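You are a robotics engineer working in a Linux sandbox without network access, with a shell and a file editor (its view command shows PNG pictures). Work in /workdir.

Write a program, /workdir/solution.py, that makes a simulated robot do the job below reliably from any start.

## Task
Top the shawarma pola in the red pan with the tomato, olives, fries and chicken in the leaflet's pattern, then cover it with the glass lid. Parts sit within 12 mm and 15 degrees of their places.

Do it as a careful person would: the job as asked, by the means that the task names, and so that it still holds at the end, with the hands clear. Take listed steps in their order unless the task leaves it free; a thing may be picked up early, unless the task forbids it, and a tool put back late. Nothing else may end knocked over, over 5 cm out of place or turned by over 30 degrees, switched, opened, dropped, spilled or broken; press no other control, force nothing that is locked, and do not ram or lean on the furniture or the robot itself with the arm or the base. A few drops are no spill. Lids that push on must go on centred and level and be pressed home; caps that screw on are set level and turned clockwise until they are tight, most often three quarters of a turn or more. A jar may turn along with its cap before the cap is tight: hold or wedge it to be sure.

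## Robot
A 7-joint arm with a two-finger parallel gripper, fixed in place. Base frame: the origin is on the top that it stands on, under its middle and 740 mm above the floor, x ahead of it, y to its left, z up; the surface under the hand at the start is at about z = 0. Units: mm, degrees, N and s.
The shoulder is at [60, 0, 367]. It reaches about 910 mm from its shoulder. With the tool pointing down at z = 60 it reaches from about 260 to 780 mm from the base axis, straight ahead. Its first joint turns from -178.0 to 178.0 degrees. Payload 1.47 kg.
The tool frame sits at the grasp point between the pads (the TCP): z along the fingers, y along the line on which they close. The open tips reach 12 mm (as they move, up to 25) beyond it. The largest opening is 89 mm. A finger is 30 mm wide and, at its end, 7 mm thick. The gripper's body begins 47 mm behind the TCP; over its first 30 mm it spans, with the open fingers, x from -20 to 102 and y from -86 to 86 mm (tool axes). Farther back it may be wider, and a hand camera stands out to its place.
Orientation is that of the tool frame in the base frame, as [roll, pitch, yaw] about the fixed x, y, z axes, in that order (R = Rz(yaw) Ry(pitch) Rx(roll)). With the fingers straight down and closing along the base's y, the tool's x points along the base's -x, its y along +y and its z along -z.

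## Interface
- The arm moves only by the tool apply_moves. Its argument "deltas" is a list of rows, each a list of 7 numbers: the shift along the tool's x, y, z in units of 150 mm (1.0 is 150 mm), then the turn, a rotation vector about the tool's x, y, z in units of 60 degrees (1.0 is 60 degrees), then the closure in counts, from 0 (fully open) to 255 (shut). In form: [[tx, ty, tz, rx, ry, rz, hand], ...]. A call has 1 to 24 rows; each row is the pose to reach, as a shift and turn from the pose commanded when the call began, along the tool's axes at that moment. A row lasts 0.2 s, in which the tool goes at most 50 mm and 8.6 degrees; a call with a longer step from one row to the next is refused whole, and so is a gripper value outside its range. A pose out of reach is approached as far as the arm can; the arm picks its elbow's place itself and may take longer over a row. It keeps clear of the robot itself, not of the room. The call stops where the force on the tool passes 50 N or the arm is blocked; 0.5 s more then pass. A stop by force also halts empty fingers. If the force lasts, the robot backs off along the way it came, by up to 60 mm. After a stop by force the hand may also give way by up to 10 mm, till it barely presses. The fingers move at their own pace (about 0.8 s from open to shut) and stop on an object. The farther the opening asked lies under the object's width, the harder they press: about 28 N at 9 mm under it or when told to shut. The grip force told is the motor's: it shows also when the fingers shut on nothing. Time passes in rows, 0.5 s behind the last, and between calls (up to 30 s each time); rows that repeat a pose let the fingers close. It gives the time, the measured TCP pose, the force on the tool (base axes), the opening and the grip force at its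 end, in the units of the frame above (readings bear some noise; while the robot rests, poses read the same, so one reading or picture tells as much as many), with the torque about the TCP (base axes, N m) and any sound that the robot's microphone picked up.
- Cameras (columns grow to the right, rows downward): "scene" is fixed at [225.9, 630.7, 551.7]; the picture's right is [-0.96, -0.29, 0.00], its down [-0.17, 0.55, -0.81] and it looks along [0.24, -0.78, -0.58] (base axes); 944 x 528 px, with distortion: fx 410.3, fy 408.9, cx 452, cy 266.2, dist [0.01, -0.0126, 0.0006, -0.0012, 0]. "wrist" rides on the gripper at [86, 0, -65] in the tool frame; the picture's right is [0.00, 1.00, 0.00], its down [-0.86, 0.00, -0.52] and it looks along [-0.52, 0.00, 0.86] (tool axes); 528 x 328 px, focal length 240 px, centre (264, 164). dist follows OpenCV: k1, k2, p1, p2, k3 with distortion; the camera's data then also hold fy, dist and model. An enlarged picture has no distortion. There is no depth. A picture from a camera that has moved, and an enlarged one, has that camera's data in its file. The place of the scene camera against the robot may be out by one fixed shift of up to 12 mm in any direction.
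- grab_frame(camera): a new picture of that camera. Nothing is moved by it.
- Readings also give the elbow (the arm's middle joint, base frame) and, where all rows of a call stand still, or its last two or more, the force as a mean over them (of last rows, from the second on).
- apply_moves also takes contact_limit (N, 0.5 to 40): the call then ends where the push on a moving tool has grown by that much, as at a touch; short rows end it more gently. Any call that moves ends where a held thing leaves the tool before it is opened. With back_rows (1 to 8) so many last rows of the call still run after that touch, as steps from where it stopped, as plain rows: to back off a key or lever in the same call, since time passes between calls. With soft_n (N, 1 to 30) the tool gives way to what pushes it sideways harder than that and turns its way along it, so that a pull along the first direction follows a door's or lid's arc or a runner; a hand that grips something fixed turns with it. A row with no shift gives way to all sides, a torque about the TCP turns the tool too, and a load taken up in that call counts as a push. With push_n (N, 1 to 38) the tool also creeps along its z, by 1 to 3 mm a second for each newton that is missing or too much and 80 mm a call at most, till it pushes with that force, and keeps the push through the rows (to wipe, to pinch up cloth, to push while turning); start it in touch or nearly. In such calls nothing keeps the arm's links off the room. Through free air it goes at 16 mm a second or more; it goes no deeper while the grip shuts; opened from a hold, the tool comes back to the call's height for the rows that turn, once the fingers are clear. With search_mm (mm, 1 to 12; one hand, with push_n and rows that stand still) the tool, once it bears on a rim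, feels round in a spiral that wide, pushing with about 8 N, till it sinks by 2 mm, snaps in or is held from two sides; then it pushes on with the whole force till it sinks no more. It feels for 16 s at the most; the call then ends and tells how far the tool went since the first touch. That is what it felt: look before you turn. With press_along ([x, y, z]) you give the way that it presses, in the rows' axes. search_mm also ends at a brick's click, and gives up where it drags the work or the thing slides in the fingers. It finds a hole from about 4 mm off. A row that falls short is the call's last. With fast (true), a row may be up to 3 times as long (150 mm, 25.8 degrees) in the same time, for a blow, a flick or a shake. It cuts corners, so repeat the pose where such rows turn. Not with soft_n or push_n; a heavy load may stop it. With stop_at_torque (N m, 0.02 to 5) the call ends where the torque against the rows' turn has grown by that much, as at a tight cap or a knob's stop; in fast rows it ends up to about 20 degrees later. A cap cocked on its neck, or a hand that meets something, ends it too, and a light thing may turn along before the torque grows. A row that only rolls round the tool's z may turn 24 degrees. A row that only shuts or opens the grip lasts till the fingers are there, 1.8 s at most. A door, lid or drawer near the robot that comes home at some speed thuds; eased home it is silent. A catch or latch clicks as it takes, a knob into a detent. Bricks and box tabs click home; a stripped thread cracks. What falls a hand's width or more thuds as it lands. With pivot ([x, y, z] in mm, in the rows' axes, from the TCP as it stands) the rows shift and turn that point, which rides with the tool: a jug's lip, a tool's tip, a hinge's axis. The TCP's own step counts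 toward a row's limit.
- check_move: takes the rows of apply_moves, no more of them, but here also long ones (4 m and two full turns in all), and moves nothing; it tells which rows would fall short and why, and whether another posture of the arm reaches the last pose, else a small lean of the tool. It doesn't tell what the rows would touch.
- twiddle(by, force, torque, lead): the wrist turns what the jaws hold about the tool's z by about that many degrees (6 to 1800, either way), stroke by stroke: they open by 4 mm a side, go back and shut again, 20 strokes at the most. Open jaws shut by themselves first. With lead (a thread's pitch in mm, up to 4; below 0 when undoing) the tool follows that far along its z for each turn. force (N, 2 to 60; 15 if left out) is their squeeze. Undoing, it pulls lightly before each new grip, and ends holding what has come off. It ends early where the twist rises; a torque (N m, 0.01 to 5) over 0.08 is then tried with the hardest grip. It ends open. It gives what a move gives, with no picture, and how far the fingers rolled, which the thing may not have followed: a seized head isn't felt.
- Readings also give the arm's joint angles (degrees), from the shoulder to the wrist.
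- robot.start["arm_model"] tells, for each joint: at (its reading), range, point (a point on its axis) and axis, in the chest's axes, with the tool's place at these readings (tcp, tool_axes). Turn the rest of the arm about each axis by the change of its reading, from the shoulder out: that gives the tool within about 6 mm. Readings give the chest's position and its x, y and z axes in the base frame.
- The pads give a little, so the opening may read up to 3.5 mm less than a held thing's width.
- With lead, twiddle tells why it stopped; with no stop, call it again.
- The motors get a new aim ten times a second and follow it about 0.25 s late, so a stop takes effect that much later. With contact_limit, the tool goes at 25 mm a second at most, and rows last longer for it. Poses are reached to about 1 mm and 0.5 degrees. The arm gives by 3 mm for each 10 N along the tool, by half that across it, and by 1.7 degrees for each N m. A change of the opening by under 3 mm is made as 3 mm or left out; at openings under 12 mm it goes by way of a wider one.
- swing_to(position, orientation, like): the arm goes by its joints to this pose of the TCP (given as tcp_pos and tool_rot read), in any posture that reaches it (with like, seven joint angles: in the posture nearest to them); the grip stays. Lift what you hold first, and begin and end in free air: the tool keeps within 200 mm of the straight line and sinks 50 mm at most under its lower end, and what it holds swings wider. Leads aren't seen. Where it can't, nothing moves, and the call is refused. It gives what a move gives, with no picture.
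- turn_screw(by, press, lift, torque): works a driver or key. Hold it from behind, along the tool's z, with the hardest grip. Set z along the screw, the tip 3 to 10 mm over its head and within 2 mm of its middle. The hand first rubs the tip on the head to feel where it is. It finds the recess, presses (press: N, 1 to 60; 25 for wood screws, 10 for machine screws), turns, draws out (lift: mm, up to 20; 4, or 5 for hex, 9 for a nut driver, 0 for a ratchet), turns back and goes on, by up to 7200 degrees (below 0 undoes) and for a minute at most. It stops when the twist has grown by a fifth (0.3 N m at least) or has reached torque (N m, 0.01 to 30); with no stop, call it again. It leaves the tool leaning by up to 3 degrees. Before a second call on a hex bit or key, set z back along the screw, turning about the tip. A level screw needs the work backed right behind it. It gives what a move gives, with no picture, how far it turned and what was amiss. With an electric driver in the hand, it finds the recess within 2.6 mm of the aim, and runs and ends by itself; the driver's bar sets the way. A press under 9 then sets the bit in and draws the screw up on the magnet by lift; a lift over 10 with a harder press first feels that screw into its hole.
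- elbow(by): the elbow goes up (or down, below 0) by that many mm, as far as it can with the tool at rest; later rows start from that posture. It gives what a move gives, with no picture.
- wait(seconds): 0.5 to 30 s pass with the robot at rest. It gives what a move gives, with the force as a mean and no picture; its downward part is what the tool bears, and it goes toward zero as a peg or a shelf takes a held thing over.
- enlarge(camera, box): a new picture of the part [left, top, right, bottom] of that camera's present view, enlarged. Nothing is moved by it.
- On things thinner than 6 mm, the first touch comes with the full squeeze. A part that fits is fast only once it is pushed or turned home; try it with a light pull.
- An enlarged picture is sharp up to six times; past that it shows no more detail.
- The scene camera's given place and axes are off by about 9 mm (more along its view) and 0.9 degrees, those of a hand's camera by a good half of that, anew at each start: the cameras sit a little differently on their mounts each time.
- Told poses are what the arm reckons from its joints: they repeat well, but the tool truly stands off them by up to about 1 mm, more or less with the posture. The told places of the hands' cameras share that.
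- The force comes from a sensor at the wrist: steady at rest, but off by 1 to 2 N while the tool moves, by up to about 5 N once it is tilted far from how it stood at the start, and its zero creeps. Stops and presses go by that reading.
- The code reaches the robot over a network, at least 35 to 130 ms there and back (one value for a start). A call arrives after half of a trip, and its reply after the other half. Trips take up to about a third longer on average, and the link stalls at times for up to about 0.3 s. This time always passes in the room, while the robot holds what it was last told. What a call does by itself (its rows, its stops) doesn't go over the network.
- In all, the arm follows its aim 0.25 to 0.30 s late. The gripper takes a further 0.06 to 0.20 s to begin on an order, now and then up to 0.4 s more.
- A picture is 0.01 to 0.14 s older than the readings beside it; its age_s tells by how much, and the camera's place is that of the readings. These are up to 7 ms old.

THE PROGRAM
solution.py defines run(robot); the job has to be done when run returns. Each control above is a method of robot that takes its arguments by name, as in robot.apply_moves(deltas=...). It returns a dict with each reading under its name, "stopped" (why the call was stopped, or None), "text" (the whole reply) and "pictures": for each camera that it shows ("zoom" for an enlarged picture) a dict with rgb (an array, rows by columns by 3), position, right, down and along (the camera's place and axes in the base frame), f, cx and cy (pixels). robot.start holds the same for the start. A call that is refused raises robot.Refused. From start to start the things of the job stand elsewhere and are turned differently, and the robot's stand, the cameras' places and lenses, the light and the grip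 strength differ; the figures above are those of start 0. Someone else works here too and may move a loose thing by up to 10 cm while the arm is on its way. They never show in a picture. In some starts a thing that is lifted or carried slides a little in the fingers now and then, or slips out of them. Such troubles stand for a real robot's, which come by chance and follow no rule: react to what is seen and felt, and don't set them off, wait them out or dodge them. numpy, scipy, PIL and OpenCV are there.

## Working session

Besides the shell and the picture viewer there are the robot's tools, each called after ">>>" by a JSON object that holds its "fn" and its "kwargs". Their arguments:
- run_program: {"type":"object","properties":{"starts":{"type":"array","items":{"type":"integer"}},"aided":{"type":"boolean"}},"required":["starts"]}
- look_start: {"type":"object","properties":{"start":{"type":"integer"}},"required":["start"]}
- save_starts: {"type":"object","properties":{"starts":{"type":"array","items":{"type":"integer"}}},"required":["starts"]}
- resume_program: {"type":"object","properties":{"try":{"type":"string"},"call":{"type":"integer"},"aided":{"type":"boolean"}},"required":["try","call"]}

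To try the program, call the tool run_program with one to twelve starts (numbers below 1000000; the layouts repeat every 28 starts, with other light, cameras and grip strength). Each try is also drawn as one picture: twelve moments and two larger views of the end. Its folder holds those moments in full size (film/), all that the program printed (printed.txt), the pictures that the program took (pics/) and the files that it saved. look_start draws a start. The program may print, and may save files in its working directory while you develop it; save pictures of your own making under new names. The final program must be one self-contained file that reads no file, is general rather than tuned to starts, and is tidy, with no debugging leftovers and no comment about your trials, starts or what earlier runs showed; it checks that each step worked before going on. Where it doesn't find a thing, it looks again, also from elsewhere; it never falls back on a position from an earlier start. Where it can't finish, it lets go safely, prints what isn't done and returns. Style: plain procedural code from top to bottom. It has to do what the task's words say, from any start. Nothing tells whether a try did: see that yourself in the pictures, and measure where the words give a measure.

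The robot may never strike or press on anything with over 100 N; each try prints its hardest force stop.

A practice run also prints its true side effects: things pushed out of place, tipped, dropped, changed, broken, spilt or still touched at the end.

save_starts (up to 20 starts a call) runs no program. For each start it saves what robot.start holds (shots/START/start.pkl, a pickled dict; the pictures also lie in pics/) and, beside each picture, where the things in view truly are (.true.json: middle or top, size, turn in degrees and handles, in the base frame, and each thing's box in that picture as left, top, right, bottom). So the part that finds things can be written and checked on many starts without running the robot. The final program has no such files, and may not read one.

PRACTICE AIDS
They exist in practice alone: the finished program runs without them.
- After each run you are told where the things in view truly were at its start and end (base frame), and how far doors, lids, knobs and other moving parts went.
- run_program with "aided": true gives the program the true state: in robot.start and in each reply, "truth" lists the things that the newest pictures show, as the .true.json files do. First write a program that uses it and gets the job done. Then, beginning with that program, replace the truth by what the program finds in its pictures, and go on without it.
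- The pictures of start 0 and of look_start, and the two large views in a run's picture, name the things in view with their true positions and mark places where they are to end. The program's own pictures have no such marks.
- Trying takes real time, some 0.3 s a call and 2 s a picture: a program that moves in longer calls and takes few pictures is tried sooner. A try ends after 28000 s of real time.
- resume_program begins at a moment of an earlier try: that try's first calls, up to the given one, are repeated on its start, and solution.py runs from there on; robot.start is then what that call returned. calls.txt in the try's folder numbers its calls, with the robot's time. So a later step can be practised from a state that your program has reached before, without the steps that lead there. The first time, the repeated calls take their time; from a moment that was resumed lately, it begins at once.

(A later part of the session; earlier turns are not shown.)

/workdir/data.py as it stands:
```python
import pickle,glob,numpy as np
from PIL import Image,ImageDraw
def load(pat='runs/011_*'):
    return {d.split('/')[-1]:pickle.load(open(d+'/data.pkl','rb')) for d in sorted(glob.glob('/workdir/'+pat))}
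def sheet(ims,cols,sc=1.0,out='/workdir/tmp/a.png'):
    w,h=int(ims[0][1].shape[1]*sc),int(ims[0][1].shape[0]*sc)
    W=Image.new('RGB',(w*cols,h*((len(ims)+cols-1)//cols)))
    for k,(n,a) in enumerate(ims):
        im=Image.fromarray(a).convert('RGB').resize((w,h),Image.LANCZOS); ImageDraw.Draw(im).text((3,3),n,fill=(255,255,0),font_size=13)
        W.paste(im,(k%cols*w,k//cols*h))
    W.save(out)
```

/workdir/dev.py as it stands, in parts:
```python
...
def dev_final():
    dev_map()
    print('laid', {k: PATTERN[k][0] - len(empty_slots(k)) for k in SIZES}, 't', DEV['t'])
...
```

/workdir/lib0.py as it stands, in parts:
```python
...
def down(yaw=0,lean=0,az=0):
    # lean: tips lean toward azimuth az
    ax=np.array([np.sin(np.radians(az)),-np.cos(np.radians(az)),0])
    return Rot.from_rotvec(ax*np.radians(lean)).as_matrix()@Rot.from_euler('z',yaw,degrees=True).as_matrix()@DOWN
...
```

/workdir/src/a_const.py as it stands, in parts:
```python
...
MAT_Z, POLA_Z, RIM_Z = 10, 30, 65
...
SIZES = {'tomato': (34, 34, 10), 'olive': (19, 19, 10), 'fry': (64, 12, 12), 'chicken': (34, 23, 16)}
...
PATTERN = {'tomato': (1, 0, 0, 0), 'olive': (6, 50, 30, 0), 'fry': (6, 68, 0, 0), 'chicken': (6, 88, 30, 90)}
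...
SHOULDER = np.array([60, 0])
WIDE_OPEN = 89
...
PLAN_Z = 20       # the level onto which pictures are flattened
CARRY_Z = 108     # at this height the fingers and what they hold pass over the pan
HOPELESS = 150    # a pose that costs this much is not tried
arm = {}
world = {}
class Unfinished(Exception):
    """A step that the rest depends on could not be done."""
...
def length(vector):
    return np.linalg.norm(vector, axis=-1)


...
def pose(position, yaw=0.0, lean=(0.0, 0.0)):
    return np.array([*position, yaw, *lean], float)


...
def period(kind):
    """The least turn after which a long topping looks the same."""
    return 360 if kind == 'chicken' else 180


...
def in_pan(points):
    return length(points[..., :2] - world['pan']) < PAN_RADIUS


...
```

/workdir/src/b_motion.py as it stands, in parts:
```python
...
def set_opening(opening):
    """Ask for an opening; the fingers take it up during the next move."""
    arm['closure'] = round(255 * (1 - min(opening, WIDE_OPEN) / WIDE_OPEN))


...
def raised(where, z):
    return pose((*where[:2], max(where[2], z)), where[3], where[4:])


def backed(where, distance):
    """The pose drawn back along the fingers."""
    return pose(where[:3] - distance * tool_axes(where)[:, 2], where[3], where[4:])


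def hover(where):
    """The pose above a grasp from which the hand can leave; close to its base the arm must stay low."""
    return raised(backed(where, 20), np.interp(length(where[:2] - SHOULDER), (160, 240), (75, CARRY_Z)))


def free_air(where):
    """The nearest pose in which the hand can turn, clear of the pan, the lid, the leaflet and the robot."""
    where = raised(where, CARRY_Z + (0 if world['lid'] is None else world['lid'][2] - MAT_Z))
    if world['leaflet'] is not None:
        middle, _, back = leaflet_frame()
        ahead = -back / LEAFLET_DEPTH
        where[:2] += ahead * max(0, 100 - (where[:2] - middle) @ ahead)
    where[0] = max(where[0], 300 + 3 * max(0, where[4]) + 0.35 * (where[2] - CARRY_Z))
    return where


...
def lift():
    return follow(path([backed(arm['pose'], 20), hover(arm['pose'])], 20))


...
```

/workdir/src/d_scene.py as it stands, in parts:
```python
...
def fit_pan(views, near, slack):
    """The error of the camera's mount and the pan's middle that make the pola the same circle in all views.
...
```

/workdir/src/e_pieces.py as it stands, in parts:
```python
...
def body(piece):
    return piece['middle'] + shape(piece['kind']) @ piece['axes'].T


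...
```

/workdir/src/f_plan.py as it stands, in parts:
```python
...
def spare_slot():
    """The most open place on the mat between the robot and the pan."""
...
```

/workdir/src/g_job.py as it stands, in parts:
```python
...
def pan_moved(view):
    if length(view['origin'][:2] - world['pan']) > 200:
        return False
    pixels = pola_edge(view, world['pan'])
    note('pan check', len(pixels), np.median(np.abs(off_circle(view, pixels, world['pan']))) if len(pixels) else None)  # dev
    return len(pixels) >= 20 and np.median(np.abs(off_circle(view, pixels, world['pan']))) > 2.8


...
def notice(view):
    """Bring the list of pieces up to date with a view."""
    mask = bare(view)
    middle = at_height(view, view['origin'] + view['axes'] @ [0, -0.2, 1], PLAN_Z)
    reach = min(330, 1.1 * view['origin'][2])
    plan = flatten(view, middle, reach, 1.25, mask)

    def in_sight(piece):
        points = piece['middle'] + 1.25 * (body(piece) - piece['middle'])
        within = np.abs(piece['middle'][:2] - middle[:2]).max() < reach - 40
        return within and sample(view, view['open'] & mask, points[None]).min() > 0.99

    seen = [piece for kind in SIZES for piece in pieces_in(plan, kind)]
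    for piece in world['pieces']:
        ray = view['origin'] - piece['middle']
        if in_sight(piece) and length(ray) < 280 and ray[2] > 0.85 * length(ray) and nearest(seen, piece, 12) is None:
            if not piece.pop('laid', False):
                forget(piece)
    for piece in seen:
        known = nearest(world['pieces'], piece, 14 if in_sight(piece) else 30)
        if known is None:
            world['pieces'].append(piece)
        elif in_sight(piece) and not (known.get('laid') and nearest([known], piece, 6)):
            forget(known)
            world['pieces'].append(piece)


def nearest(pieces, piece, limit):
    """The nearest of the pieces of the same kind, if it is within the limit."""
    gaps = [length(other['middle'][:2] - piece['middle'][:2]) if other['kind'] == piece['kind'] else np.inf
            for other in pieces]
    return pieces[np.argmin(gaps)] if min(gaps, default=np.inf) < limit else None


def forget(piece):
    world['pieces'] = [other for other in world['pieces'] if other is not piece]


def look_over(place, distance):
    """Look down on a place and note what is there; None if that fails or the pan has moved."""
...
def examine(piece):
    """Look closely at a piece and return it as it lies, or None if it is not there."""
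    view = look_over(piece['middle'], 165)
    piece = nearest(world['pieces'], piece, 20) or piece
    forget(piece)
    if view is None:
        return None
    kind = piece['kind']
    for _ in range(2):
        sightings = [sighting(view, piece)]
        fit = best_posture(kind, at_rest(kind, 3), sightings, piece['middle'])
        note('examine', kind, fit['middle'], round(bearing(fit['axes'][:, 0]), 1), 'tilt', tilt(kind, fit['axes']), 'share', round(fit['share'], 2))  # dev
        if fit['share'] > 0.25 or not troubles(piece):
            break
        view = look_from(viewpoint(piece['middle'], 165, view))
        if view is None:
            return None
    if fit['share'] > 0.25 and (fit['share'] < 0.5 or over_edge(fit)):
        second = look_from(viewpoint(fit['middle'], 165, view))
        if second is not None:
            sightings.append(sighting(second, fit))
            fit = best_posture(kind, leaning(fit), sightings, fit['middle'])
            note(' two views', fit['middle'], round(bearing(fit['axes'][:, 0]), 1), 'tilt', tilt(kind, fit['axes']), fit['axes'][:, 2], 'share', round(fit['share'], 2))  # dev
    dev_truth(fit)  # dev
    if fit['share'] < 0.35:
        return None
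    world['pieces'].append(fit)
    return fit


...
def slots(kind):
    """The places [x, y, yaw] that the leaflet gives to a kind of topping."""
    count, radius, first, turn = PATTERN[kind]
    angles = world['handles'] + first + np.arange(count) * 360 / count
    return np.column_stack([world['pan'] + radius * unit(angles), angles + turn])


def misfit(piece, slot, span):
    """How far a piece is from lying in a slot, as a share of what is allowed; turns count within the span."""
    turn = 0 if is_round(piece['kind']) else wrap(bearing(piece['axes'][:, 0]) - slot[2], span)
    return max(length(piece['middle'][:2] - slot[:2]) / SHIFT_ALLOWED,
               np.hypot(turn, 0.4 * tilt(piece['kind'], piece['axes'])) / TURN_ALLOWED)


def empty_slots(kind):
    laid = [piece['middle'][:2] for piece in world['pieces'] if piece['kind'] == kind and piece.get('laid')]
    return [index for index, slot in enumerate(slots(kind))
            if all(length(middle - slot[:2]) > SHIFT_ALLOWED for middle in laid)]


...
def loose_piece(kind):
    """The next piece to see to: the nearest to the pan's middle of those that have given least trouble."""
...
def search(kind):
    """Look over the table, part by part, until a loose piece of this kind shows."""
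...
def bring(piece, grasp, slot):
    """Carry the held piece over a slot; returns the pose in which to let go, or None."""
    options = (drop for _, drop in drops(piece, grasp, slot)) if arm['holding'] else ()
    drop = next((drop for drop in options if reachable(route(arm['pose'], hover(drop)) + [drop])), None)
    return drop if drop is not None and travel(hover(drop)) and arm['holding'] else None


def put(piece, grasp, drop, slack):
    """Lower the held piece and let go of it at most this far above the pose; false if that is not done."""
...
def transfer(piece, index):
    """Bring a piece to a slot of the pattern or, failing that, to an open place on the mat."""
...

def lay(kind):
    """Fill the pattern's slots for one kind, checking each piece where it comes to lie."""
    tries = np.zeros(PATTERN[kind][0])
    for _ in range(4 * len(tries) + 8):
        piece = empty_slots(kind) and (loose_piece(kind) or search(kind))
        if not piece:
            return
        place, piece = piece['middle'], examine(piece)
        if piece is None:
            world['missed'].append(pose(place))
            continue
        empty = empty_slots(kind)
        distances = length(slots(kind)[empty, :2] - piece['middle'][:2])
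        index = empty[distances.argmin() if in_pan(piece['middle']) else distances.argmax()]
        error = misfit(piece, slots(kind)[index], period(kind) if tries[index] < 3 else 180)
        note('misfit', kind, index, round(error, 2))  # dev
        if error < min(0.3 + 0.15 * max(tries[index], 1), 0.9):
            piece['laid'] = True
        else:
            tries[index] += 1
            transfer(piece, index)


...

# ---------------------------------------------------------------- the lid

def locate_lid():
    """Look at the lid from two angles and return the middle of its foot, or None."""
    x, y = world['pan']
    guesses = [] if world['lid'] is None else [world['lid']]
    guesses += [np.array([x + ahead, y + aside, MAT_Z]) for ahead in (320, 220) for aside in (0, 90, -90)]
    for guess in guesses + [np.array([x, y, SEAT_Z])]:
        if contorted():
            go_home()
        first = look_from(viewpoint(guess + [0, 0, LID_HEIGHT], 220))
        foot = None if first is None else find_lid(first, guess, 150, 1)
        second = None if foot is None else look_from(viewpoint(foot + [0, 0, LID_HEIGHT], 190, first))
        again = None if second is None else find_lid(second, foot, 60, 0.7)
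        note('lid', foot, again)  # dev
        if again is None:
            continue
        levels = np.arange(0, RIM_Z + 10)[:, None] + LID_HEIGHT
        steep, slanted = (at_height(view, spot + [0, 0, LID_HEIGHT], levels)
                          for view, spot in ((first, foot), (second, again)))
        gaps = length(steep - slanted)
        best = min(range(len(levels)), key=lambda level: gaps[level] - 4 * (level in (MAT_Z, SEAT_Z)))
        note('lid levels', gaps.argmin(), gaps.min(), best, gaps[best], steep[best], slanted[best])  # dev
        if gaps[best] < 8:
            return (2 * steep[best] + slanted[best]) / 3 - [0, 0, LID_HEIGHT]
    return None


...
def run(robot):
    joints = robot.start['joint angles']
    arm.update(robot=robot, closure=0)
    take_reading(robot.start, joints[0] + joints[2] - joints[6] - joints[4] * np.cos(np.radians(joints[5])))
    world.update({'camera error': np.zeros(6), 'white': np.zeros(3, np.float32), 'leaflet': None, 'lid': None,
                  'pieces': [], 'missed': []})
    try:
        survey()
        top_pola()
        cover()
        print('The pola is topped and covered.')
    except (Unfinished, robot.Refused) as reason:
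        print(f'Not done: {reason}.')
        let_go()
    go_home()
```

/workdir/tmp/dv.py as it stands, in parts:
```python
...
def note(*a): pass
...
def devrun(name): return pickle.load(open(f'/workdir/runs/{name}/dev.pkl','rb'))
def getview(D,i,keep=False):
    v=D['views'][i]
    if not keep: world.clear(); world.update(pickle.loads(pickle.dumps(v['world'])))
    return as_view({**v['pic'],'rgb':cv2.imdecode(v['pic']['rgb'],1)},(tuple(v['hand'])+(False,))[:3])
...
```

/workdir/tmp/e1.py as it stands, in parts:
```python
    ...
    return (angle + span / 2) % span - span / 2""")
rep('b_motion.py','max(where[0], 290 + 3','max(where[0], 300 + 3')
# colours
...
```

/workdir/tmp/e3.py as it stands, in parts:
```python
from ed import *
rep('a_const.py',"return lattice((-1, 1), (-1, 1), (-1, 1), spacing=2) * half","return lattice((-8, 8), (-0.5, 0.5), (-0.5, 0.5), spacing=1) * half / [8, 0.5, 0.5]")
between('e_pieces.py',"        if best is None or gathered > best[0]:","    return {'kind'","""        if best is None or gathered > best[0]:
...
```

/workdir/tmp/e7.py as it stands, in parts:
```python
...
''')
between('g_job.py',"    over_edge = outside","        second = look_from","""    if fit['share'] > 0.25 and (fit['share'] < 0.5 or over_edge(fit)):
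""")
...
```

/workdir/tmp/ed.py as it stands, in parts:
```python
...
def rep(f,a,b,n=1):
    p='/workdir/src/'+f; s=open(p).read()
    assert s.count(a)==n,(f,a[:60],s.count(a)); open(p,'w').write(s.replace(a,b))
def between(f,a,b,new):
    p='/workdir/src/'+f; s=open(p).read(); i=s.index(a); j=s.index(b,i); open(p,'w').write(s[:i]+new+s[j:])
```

```bash
cd /workdir && cat src/e_pieces.py src/f_plan.py dev.py build.py tmp/ed.py
```

```text
# ---------------------------------------------------------------- finding the toppings

def body(piece):
    return piece['middle'] + shape(piece['kind']) @ piece['axes'].T


def on_table(point):
    """Whether a place is on the part of the table that lies before the robot."""
    mat = world['mat']
    return point[0] > 110 and (point[1] < mat['middle'][1] or outside(mat, point) < TABLE_BORDER)


def resting(view, point, rise):
    """The place on a line of sight that is this high above the pola, the mat or the table."""
    for level in (POLA_Z, MAT_Z, 0):
        place = at_height(view, point, level + rise)
        if ground(place) >= level:
            break
    return place


def best_posture(kind, postures, sightings, near):
    """The piece whose outline best explains the evidence in one or two plans, resting or held up by an edge."""
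    views, options = [plan['view'] for plan, _ in sightings], []
    for axes in postures:
        points = shape(kind) @ axes.T
        rise = points[:, 2].max()
        gathered, shares, spots = zip(*(match(plan, evidence, points, resting(plan['view'], near, rise))
                                        for plan, evidence in sightings))
        middle, gap = resting(views[0], spots[0], rise), 0
        if len(views) > 1:
            on_mat = outside(world['mat'], middle + points) < np.arange(-2, 3)[:, None]
            levels = (np.where(in_pan(middle), POLA_Z, MAT_Z * on_mat) - points[:, 2]).max(1, keepdims=True)
            first, second = (at_height(view, spot, levels) for view, spot in zip(views, spots))
            gaps = length(first - second)
            middle, gap = ((2 * first + second) / 3)[gaps.argmin()], gaps.min()
        piece = {'kind': kind, 'middle': middle, 'axes': axes, 'share': min(shares)}
        options.append((sum(gathered) - 2 * gap ** 2, piece))
    return max(options, key=lambda option: option[0])[1]


def at_rest(kind, step):
    """The ways in which a topping rests on level ground, this many degrees apart; olives also stand on edge."""
    yaws = np.arange(0, period(kind), step)
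    if kind == 'olive':
        return np.vstack([rotation('z', [0]), rotation('xz', [90], yaws[::2])])
    return rotation('z', [0] if is_round(kind) else yaws)


def over_edge(piece):
    """Whether a piece may be resting on the mat's edge."""
    return outside(world['mat'], body(piece)).min() < 3 and outside(world['mat'], piece['middle']) > -5


def leaning(piece):
    """The ways in which a topping with about this outline may lean: off the mat's edge, or else to any side."""
    kind, ways, slopes = piece['kind'], np.arange(0, 360, 45), range(15, 50, 15)
    if over_edge(piece):
        ways = np.arange(0, 360, 2)
        ways, slopes = [ways[outside(world['mat'], piece['middle'][:2] + 20 * unit(ways)).argmax()]], range(5, 51, 5)
    tips = Rotation.from_rotvec([(*unit(way + 90) * slope, 0) for way in ways for slope in slopes], degrees=True)
    flat = rotation('z', [0] if is_round(kind) else bearing(piece['axes'][:, 0]) + np.arange(-12, 13, 4))
    return np.vstack([at_rest(kind, 3), (tips.as_matrix()[:, None] @ flat).reshape(-1, 3, 3)])


def pieces_in(plan, kind):
    """The toppings of a kind that a plan shows."""
    step, found = plan['step'], []
    postures = at_rest(kind, period(kind) / (30 if kind == 'fry' else 12))
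    mask = ndimage.binary_opening(coloured(plan, kind), disc(5, step))
    labels, usual = ndimage.label(mask)[0], SIZES[kind][0] * SIZES[kind][1]
    for label, box in enumerate(ndimage.find_objects(labels), 1):
        patch = labels == label
        count = patch.sum() * step ** 2 / usual
        around = (cv2.dilate(patch.astype(np.uint8), disc(20, step)) > 0) & ~patch & plan['seen']
        if not 0.25 < count < 5 or np.mean(plan['saturation'][around] > 0.18) < 0.33:
            continue
        window = tuple(slice(max(span.start - int(25 / step), 0), span.stop + int(25 / step)) for span in box)
        part = {**plan, 'points': plan['points'][window]}
        evidence = votes(plan, patch)[window]
        for _ in range(int(count / 1.3) + 1):
            piece = best_posture(kind, postures, [(part, evidence)], plan['points'][patch].mean(0))
            if piece['share'] < 0.25:
                break
            found += [piece] if on_table(piece['middle']) else []
            outline = (at_height(plan['view'], body(piece), PLAN_Z) - part['points'][0, 0])[:, :2] / step
            evidence[cv2.dilate(fill(evidence.shape, outline).astype(np.uint8), disc(6, step)) > 0] = -0.5
    return found


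# ---------------------------------------------------------------- choosing poses

def edges(ranges, spacing):
    """Points along the edges of a box."""
    points = lattice(*ranges, spacing=spacing)
    return points[np.isclose(points[..., None], np.array(ranges, float)).any(-1).sum(1) >= 2]


def hand_points(opening):
    finger = np.vstack([edges(ranges, spacing) for ranges, spacing in zip(finger_boxes(opening), (5, 6, 9, 12))])
    return np.vstack([finger, finger * [1, -1, 1]] + [edges(ranges, 20) for ranges in HAND_BOXES])


def tip_corners(opening):
    return lattice((-15.5, 15.5), (-opening / 2 - 7, opening / 2 + 7), (tip_length(opening),) * 2, spacing=8)


def placed(poses, points):
    """Points of the tool frame as they stand in the base frame at each of these poses."""
    return poses[:, None, :3] + points @ tool_axes(poses).transpose(0, 2, 1)


def footprint(piece):
    points, yaw = body(piece), bearing(piece['axes'][:, 0])
    half = np.abs((points[:, :2] - piece['middle'][:2]) @ unit(yaw + np.array([0, 90])).T).max(0)
    return block(piece['middle'], yaw, half, points[:, 2].max(), 0 if piece['kind'] == 'fry' else 0.9 * half.min())


def obstacles(place, apart_from=None):
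    """All that stands near a place, except the pan's wall, as blocks."""
    blocks = handle_blocks() + [block((0, 0), 0, (STAND_FRONT + 3, STAND_SIDE + 3), STAND_Z)]
    if world['lid'] is not None:
        lid = world['lid']
        blocks += [block(lid, 0, (radius, radius), lid[2] + top, radius)
                   for radius, top in ((PAN_RADIUS + 1, 16), (100, 34), (KNOB_WIDTH / 2, LID_HEIGHT))]
    if world['leaflet'] is not None:
        middle, half, back = leaflet_frame()
        blocks += [block(middle + back * (1 + up) / 2, bearing(half), (length(half), LEAFLET_DEPTH * (1 - up) / 2 + 4),
                         LEAFLET_HEIGHT * (up + 0.125)) for up in np.arange(0, 1, 0.125)]
    blocks += [footprint(piece) for piece in world['pieces'] if piece is not apart_from]
    return [box for box in blocks if outside(box, place) < 110 + box['top']]


def clearance(points, blocks):
    """For each set of points, its least distance from the blocks, the pan's wall and the ground."""
    height = points[..., 2]
    gaps = np.maximum(np.abs(length(points[..., :2] - world['pan']) - PAN_RADIUS + 1.5) - 2, height - RIM_Z)
    for box in blocks:
        low = height < box['top'] + 10
        gaps[low] = np.minimum(gaps[low], np.maximum(outside(box, points[low]), height[low] - box['top']))
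    return np.minimum(gaps, height - ground(points) + 6).min(-1)


def stances(yaws, leans, sides):
    """Poses at the origin for every yaw, lean towards the camera's side and lean along the line of closing."""
    yaw, lean, side = (values.ravel() for values in np.meshgrid(yaws, leans, sides))
    tipped = unit(yaw) * lean[:, None] + unit(yaw + 90) * side[:, None]
    return np.column_stack([np.zeros((len(yaw), 3)), wrap(yaw), tipped])


def strain(poses, yaw):
    """The cost of poses to the arm, coming from this yaw.

    It counts turning, leaning, nearing the limits of reach, and pushing the elbow back towards the wall.
    """
    offsets = poses[:, :2] - SHOULDER
    radius, twist = length(offsets), np.abs(poses[:, 3] - bearing(offsets))
    outward = (poses[:, 4:] * offsets).sum(1) / radius
    cramped = 150 + 0.75 * (np.clip(poses[:, 2], 50, 120) - 37) + 3.2 * outward - radius
    stretched = radius - 710 - 135 * np.sin(np.radians(1.7 * outward))
    backward = 215 + 0.6 * (poses[:, 2] - 120) + 3.2 * outward - radius
    folded = 200 + 0.32 * np.clip(poses[:, 2], 60, 130) + 4.3 * outward - radius
    return (0.04 * np.abs(poses[:, 3] - yaw) + 0.02 * twist + 0.5 * np.maximum(twist - 140, 0)
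            + 0.3 * length(poses[:, 4:]) + 0.6 * np.maximum(np.maximum(cramped, stretched), 0)
            + 1.5 * np.maximum(backward, 0) * (poses[:, 2] > 120) + 0.2 * np.maximum(folded, 0))


def ranked(poses, costs, points, blocks):
    """The best few poses with their costs, counting how closely these points of the hand pass things."""
    totals = np.full(len(costs), np.inf)
    for batch in np.array_split(np.argsort(costs), len(costs) // 60 + 1):
        if costs[batch[0]] > min(totals.min() + 10, HOPELESS):
            break
        totals[batch] = costs[batch] + 1.5 * np.maximum(6 - clearance(placed(poses[batch], points), blocks), 0) ** 2
    return [(totals[index], poses[index]) for index in np.argsort(totals)[:30] if totals[index] < HOPELESS]


def viewpoint(place, distance, unlike=None):
    """A pose from which the hand camera looks steeply down on a place, or from another angle than a view."""
    poses = stances(np.arange(-150, 151, 30), (-20, -10, 0, 15, 30, 45), (-15, 0, 15))
    axes = tool_axes(poses)
    rays = axes @ [-0.22, 0, 0.975]
    poses[:, :3] = place - axes @ CAMERA
    poses[:, :3] -= rays * np.maximum(distance, (poses[:, 2] - CARRY_Z) / rays[:, 2])[:, None]
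    costs = strain(poses, arm['pose'][3]) + 0.02 * np.degrees(np.arccos(-rays[:, 2])) ** 2
    if unlike is not None:
        earlier = (place - unlike['origin']) / length(place - unlike['origin'])
        costs += 3 * np.maximum(32 - np.degrees(np.arccos(np.clip(rays @ earlier, -1, 1))), 0)
    lines = place - rays[:, None] * np.arange(25, 80, 5)[:, None]
    costs += 2 * np.maximum(12 - clearance(lines + [0, 0, 5], handle_blocks()), 0)
    options = ranked(poses, costs, 1.1 * hand_points(WIDE_OPEN), obstacles(place))
    return next((where for _, where in options if reachable(route(arm['pose'], where))), None)


def tilt(kind, axes):
    """By how much a topping with these axes is off lying flat."""
    if kind == 'fry':
        return np.degrees(np.arcsin(np.clip(np.abs(axes[..., 2, 0]), 0, 1)))
    return np.degrees(np.arccos(np.clip(np.abs(axes[..., 2, 2]), 0, 1)))


def toppling(kind, axes):
    """The cost of letting go of a topping that is not level: it has to fall flat by itself."""
    return np.interp(tilt(kind, axes), (0, 5, 10, 20, 42, 60), (0, 0.7, 3, 12, 30, HOPELESS))


def grasps(piece, opening):
    """The best poses in which to take a piece across its width so that it can be laid flat."""
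    kind, axes = piece['kind'], piece['axes']
    yaws = bearing(axes[:, 2]) + np.arange(0, 360, 15) if is_round(kind) else bearing(axes[:, 0]) + np.array([0, 180])
    turned = stances(yaws, (-20, -10, 0, 10, 20, 30, 40, 50), (-14, -7, 0, 7, 14))
    tools = tool_axes(turned)
    held = tools.transpose(0, 2, 1) @ axes
    askew = np.degrees(np.arcsin(np.clip(np.abs(held[:, 1, 0 if kind == 'fry' else 2]), 0, 1)))
    levelled = np.min([toppling(kind, tool @ held) for tool in tool_axes(stances(0, (-20, -10, 0, 15, 30, 45), 0))], 0)
    basis = 0.04 * askew ** 2 + 0.6 * levelled
    tip, reach = tip_length(opening), opening / 2 + 7
    flanks = [(x, y, tip - up) for x in (-15.5, 15.5) for y in (-reach, reach) for up in (2, 4, 7, 10, 14)]
    points, poses, costs = np.vstack([tip_corners(opening), flanks]), [], []
    for offset in np.arange(-24, 25, 4) if kind == 'fry' else np.arange(-12, 13, 3):
        trial, aside = turned.copy(), axes[:, 0] if kind == 'fry' else tools[:, :, 0]
        trial[:, :3] = piece['middle'] + offset * aside - tools[:, :, 2] * (tip_length(SIZES[kind][1]) - 8)
        corners = placed(trial, points)
        sunk = (ground(corners, 1.5) + 1.5 - corners[..., 2]) / -tools[:, 2, 2:]
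        rise = np.where(sunk > 0, sunk + tip - points[:, 2], 0).max(1)
        trial[:, :3] -= tools[:, :, 2] * rise[:, None]
        poses.append(trial)
        costs.append(basis + 2 * np.maximum(rise - 4.5, 0) ** 2 + 0.05 * offset ** 2
                     + 2 * max(abs(offset) - (20 if kind == 'fry' else 9), 0) ** 2)
    poses, costs = np.vstack(poses), np.concatenate(costs)
    for missed in world['missed']:
        costs += 30 * np.exp(-length((poses - missed) / [15, 15, 15, 30, 10, 10]) ** 2)
    return ranked(poses, costs + strain(poses, arm['pose'][3]), hand_points(opening), obstacles(piece['middle'], piece))


def drops(piece, grasp, slot):
    """The best poses in which to let go of a piece, taken in this grasp, so that it lies in a slot [x, y, yaw]."""
    kind, tool = piece['kind'], tool_axes(grasp)
    held, offset = tool.T @ piece['axes'], (piece['middle'] - grasp[:3]) @ tool
    opening, poses = SIZES[kind][1] + 7, []
    for stance in stances(0, (-20, -15, -10, 0, 10, 20, 30, 40, 50), (-7, 0, 7)):
        heading = bearing((tool_axes(stance) @ held)[:, 0])
        yaws = slot[2] - heading + np.arange(0, 360, period(kind) if in_pan(slot) and not is_round(kind) else 15)
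        poses.append(stances(yaws, stance[4], stance[5]))
    poses = np.vstack(poses)
    tools, load = tool_axes(poses), offset + shape(kind) @ held.T
    poses[:, :3] = [*slot[:2], ground(slot)] - tools @ offset
    under_load, under_tips = (placed(poses, points)[..., 2].min(1) for points in (load, tip_corners(opening)))
    poses[:, 2] += ground(slot) + np.maximum(0.7 - under_load, 1.2 - under_tips)
    fall = np.maximum(under_load - under_tips, 0)
    costs = strain(poses, grasp[3]) + toppling(kind, tools @ held) + 0.5 * fall ** 2
    return ranked(poses, costs, np.vstack([hand_points(opening), load]), obstacles(slot, piece))


def plan_pick(piece, slot):
    """The grasp and opening that serve best for bringing a piece to a slot, or None."""
    width, options = SIZES[piece['kind']][1], []
    takes = [(cost + extra, grasp, width + play) for play, extra in ((11, 0), (6, 10))
             for cost, grasp in grasps(piece, width + play)]
    for cost, grasp, opening in sorted(takes, key=lambda take: take[0]):
        if len(options) > 3 and cost > min(option[0] for option in options):
            break
        options += [(cost + more, grasp, opening, drop) for more, drop in drops(piece, grasp, slot)[:1]]
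    for cost, grasp, opening, drop in sorted(options, key=lambda option: option[0])[:15]:
        there = route(arm['pose'], hover(grasp)) + [grasp, hover(grasp)]
        if reachable(there + route(hover(grasp), hover(drop)) + [drop]):
            note('plan', round(cost, 1), 'grasp', grasp, opening, 'drop', drop)  # dev
            return grasp, opening
    return None


def spare_slot():
    """The most open place on the mat between the robot and the pan."""
    places = lattice((280, 420), world['mat']['middle'][1] + np.array([-110, 110]), (MAT_Z + 5,) * 2, spacing=20)
    room = length(places[:, :2] - world['pan']) - PAN_RADIUS - 20
    for box in obstacles(places.mean(0)) + [footprint(piece) for piece in world['pieces']]:
        room = np.minimum(room, outside(box, places))
    return np.append(places[room.argmax(), :2], 0)




# ---------------------------------------------------------------- dev hooks
import pickle, time, traceback
np.set_printoptions(precision=1, suppress=True, linewidth=200)
DEV = {'t': 0, 'views': [], 'truth': [], 'log': None, 'final': [], 'budget': 900, 'real': 6000, 't0': time.time()}
def note(*a):
    if DEV['log'] is None: DEV['log'] = open('log.txt', 'w')
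    print(f"{DEV['t']:6.1f} c{DEV.get('n',0)}", *[round(float(x), 2) if isinstance(x, (float, np.floating)) else x for x in a], file=DEV['log'], flush=True)
def dev_move(reply, target, options):
    DEV['t'] = reply['t']; DEV['grip'] = reply['finger_force']; off = arm['pose'] - target
    if reply['stopped'] or np.abs(off).max() > 2.5:
        note('  move', (reply['stopped'] or '')[:60], 'to', target, 'off', off, 'F', reply['force'], 'J', reply['joint angles'])
    DEV.setdefault('moves', []).append((reply['t'], target, off, reply['joint angles'], reply['force'], reply['grip_width'], reply['elbow']))
def dev_view(view):
    pic = view['picture']
    ok, png = cv2.imencode('.png', pic['rgb'])
    DEV['views'].append(dict(t=DEV['t'], pic={**pic, 'rgb': png}, hand=view['hand'], truth=DEV['truth'], world=pickle.loads(pickle.dumps(world))))
    note('  view', len(DEV['views']) - 1, view['hand'][0], 'zoom' if pic['f'] > 300 else '')
def dev_near(middle, kind):
    T = [t for t in DEV['truth'] if kind[:3] in t['name']]
    return min(T, key=lambda t: length(np.array(t['centre'][:2]) - middle[:2]), default=None)
def dev_truth(fit):
    t = dev_near(fit['middle'], fit['kind'])
    if t: note('   truth err', fit['middle'] - t['centre'], 'yaw', t['yaw'], 'err', round(wrap(bearing(fit['axes'][:, 0]) - t['yaw'], 180), 1), 'tilt', t['tilt'])
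def dev_map():
    note('map', ' '.join(f"{p['kind'][:3]}{p['middle'].round().astype(int).tolist()}{p['share']:.2f}{'L' if p.get('laid') else ''}" for p in world['pieces']))
def dev_final():
    dev_map()
    print('laid', {k: PATTERN[k][0] - len(empty_slots(k)) for k in SIZES}, 't', DEV['t'])
class Budget(Exception): pass
class Spy:
    def __init__(s, robot): s.r = robot; s.start = robot.start; s.Refused = robot.Refused
    def __getattr__(s, name):
        def call(**kw):
            if DEV['t'] > DEV['budget'] or time.time() - DEV['t0'] > DEV['real']: raise Budget()
            reply = getattr(s.r, name)(**kw); DEV['n'] = DEV.get('n', 0) + 1
            if name in ('grab_frame', 'enlarge'): DEV['truth'] = reply.get('truth') or []
            if name == 'check_move' and 'would fall short' in reply: note('  short', reply['would fall short'][:110])
            return reply
        return call
job = run
def run(robot):
    t = time.time()
    try: job(Spy(robot))
    except Budget: print('OUT OF BUDGET'); dev_map()
    except Exception: note(traceback.format_exc()); print(traceback.format_exc()[-600:])
    pickle.dump({k: v for k, v in DEV.items() if k != 'log'}, open('dev.pkl', 'wb')); note('real', time.time() - t, 'cpu', time.process_time())
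import glob,sys
s=''.join(open(f).read() for f in sorted(glob.glob('/workdir/src/[a-z]_*.py')))
if 'dev' in sys.argv: s+=open('/workdir/dev.py').read()
else: s=''.join(l for l in s.splitlines(True) if not l.rstrip().endswith('# dev'))
for f in sys.argv[1:]:
    if f.endswith('.py'): s+=open(f).read()
open('/workdir/solution.py','w').write(s); compile(s,'solution.py','exec'); print(s.count('\n'),'lines')
import sys
def rep(f,a,b,n=1):
    p='/workdir/src/'+f; s=open(p).read()
    assert s.count(a)==n,(f,a[:60],s.count(a)); open(p,'w').write(s.replace(a,b))
def between(f,a,b,new):
    p='/workdir/src/'+f; s=open(p).read(); i=s.index(a); j=s.index(b,i); open(p,'w').write(s[:i]+new+s[j:])
```

```bash
cd /workdir && cp -r src tmp/src_v3 && cat > tmp/e30.py <<'EOF'
from ed import *
# 1 carry height
rep('b_motion.py','''def hover(where):
    """The pose above a grasp from which the hand can leave; close to its base the arm must stay low."""
    return raised(backed(where, 20), np.interp(length(where[:2] - SHOULDER), (160, 240), (75, CARRY_Z)))
''','''def passing_height():
    """The height at which the hand passes over the pan, even if what it holds should swing down."""
    return max(CARRY_Z, RIM_Z + 22 + arm['overhang']) if arm['holding'] else CARRY_Z


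def hover(where):
    """The pose above a grasp from which the hand can leave; close to its base the arm must stay low."""
    return raised(backed(where, 20), np.interp(length(where[:2] - SHOULDER), (160, 240), (75, passing_height())))
''')
rep('b_motion.py',"where = raised(where, CARRY_Z + (0 if","where = raised(where, passing_height() + (0 if")
rep('a_const.py',"CARRY_Z = 108     # at this height the fingers and what they hold pass over the pan","CARRY_Z = 108     # at this height the fingers pass over the pan")
rep('g_job.py','''            forget(piece)
            lift()
            return True
''','''            arm['overhang'] = length(body(piece) - backed(grasp, -17)[:3]).max()
            forget(piece)
            lift()
            return True
''')
rep('g_job.py',"arm.update(robot=robot, closure=0)","arm.update(robot=robot, closure=0, overhang=0)")
rep('g_job.py','''    for _ in range(2):
        drop = bring(piece, grasp, spare_slot())
        if drop is not None and put(piece, grasp, drop, 25):''','''    for slack in (25, 55):
        drop = bring(piece, grasp, spare_slot())
        if drop is not None and put(piece, grasp, drop, slack):''')
# 2 notice
rep('g_job.py','''        if in_sight(piece) and length(ray) < 280 and ray[2] > 0.85 * length(ray) and nearest(seen, piece, 12) is None:
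            if not piece.pop('laid', False):
                forget(piece)
''','''        if in_sight(piece) and length(ray) < 280 and ray[2] > 0.85 * length(ray):
            if piece.get('laid'):
                piece['laid'] = nearest(seen, piece, 7) is not None
            elif nearest(seen, piece, 12) is None:
                forget(piece)
''')
rep('g_job.py',"elif in_sight(piece) and not (known.get('laid') and nearest([known], piece, 6)):","elif in_sight(piece) and not known.get('laid'):")
# 3 examine
rep('g_job.py','''        return None
    world['pieces'].append(fit)
''','''        return None
    forget(nearest(world['pieces'], fit, 9))
    world['pieces'].append(fit)
''')
# 4 main loop
between('g_job.py','def lay(kind):','# ---------------------------------------------------------------- the lid','''def see_to(piece, tries):
    """Look closely at a piece, and accept it where it lies or move it; tries counts the moves to each slot."""
    place, kind = piece['middle'], piece['kind']
    piece = examine(piece)
    if piece is None:
        world['missed'].append(pose(place))
        return
    empty = empty_slots(kind)
    distances = length(slots(kind)[empty, :2] - piece['middle'][:2])
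    index = empty[distances.argmin() if in_pan(piece['middle']) else distances.argmax()]
    error = misfit(piece, slots(kind)[index], period(kind) if tries[index] < 3 else 180)
    note('misfit', kind, index, round(error, 2))  # dev
    if error < min(0.3 + 0.15 * max(tries[index], 1), 0.9):
        piece['laid'] = True
    else:
        tries[index] += 1
        transfer(piece, index)


def top_pola():
    """Lay the toppings in the leaflet's order, then look the pattern over and mend it until it is whole."""
    tries = {kind: np.zeros(PATTERN[kind][0]) for kind in SIZES}
    searches = dict.fromkeys(SIZES, 0)
    looked_over = False
    for _ in range(120):
        kind = next((kind for kind in SIZES if empty_slots(kind) and searches[kind] < 3), None)
        if kind is None and looked_over:
            break
        if kind is None:
            set_opening(WIDE_OPEN)
            looked_over = look_over(world['pan'], 230) is not None
            dev_final()  # dev
            continue
        looked_over = False
        piece = loose_piece(kind) or search(kind)
        if piece is None:
            searches[kind] += 1
            world['missed'].clear()
        else:
            see_to(piece, tries[kind])
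    missing = [f'{len(empty_slots(kind))} x {kind}' for kind in SIZES if empty_slots(kind)]
    if missing:
        raise Unfinished(f'the pattern lacks {", ".join(missing)}, so the lid was left off')


''')
# 5 pan check under the lid
rep('g_job.py','''        if again is None:
            continue
        levels =''','''        if again is None:
            continue
        fit = fit_pan([first], world['pan'], 0.5) if pan_moved(first) else None
        if fit is not None:
            world['pan'] = fit[6:]
            note('PAN MOVED UNDER LID', fit)  # dev
        levels =''')
EOF
cd tmp && python3 e30.py && cd .. && python3 build.py dev && sed -n 1,40p tmp/ld4.py; cat tmp/dv.py
```

```text
1431 lines
from dv import *
for r in sorted(glob.glob('runs/019_start*')+glob.glob('runs/020_start*')):
    n=r[5:]; L=open(f'{r}/log.txt').read().splitlines(); T=[float(l.split()[0]) for l in L if 'held knob' in l]
    if not T: continue
    D=devrun(n); out=[]
    for i in [i for i,x in enumerate(D['views']) if x['t']>=T[-1]-.1][:3]:
        v=getview(D,i); a=[]
        for d in ((0,0),(8,0),(30,20)):
            c=world['pan']+d; px=pola_edge(v,c); a.append(round(float(np.median(np.abs(off_circle(v,px,c)))),1) if len(px) else None)
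        out.append(f"{len(px)}:{a} sh{spot_pan(v,world['pan'],120)[0]:.2f}")
    print(n[9:],*out)
import sys; sys.path.insert(0,'/workdir'); sys.path.insert(0,'/workdir/tmp')
from data import *
import pickle,glob,time
def note(*a): pass
exec(''.join(open(f).read() for f in sorted(glob.glob('/workdir/src/[a-z]_*.py'))))
np.set_printoptions(precision=1,suppress=True,linewidth=200)
def devrun(name): return pickle.load(open(f'/workdir/runs/{name}/dev.pkl','rb'))
def getview(D,i,keep=False):
    v=D['views'][i]
    if not keep: world.clear(); world.update(pickle.loads(pickle.dumps(v['world'])))
    return as_view({**v['pic'],'rgb':cv2.imdecode(v['pic']['rgb'],1)},(tuple(v['hand'])+(False,))[:3])
COL=dict(mat=(0,120,0),pola=(0,200,255),paper=(200,200,200),fry=(255,255,0),chicken=(255,120,0),olive=(80,80,255),tomato=(255,0,0))
def paint(plan,kinds=COL):
    a=(plan['rgb']*.35).astype(np.uint8); a[~plan['seen']]=0
    for k in kinds: a[coloured(plan,k)]=COL[k]
    return a
if __name__=='__main__':
    ims=[]
    for a in sys.argv[3:]:
        n,ii=a.split(':'); D=devrun(n)
        ims+=[(f'{n[4:]} {i}',getview(D,int(i))['picture']['rgb']) for i in ii.split(',')]
    sheet(ims,int(sys.argv[1]),float(sys.argv[2]))
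```

```bash
cd /workdir && cat > tmp/ld5.py <<'EOF'
from dv import *
for r in sorted(glob.glob('runs/019_start*')+glob.glob('runs/020_start*')):
    n=r[5:]; L=open(f'{r}/log.txt').read().splitlines(); T=[float(l.split()[0]) for l in L if 'held knob' in l]
    if not T: continue
    D=devrun(n); out=[]
    i=[i for i,x in enumerate(D['views']) if x['t']>=T[-1]-.1][1]
    v=getview(D,i); true=world['pan'].copy()
    for d in ((0,0),(8,0),(-41,-22),(60,-50)):
        world['pan']=true+d; f=fit_pan([v],world['pan'],0.5)
        out.append(f"{pan_moved(v)} {None if f is None else (f[6:]-true).round(1)}")
    print(n[9:],*out)
EOF
python3 tmp/ld5.py
```

```text
1 False [ 0.5 -1. ] True [ 0.5 -1. ] True [ 0.5 -1. ] True [ 0.5 -1. ]
13 False [ 0.7 -0.1] True [ 0.7 -0.1] True [ 0.7 -0.1] True [ 0.7 -0.1]
24 False [0.3 0.1] True [0.3 0.1] True [0.3 0.1] True [0.3 0.1]
26 False [-0.8  1.9] True [-0.8  1.9] True [-0.8  1.9] True [-0.8  1.9]
3 False [0.7 0.2] True [0.7 0.2] True [0.7 0.2] True [0.7 0.2]
6 False None True [0.7 0.8] True [0.7 0.8] True [0.7 0.8]
28 False [0.1 0.3] True [0.1 0.3] True [0.1 0.3] True [0.1 0.3]
32 False [-0.1  0.5] True [-0.1  0.5] True [-0.1  0.5] True [-0.1  0.5]
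37 False [ 0.1 -0.3] True [ 0.1 -0.3] True [ 0.1 -0.3] True [ 0.1 -0.3]
47 False [ 0. -0.] True [ 0. -0.] True [ 0. -0.] True [ 0. -0.]
49 False [-0.3  0.6] True [-0.3  0.6] True [-0.3  0.6] True [-0.3  0.6]
51 False [0.3 0.8] True [0.3 0.8] True [0.3 0.8] True [0.3 0.8]
55 False [ 0.1 -0.1] True [ 0.1 -0.1] True [ 0.1 -0.1] True [ 0.1 -0.1]
```

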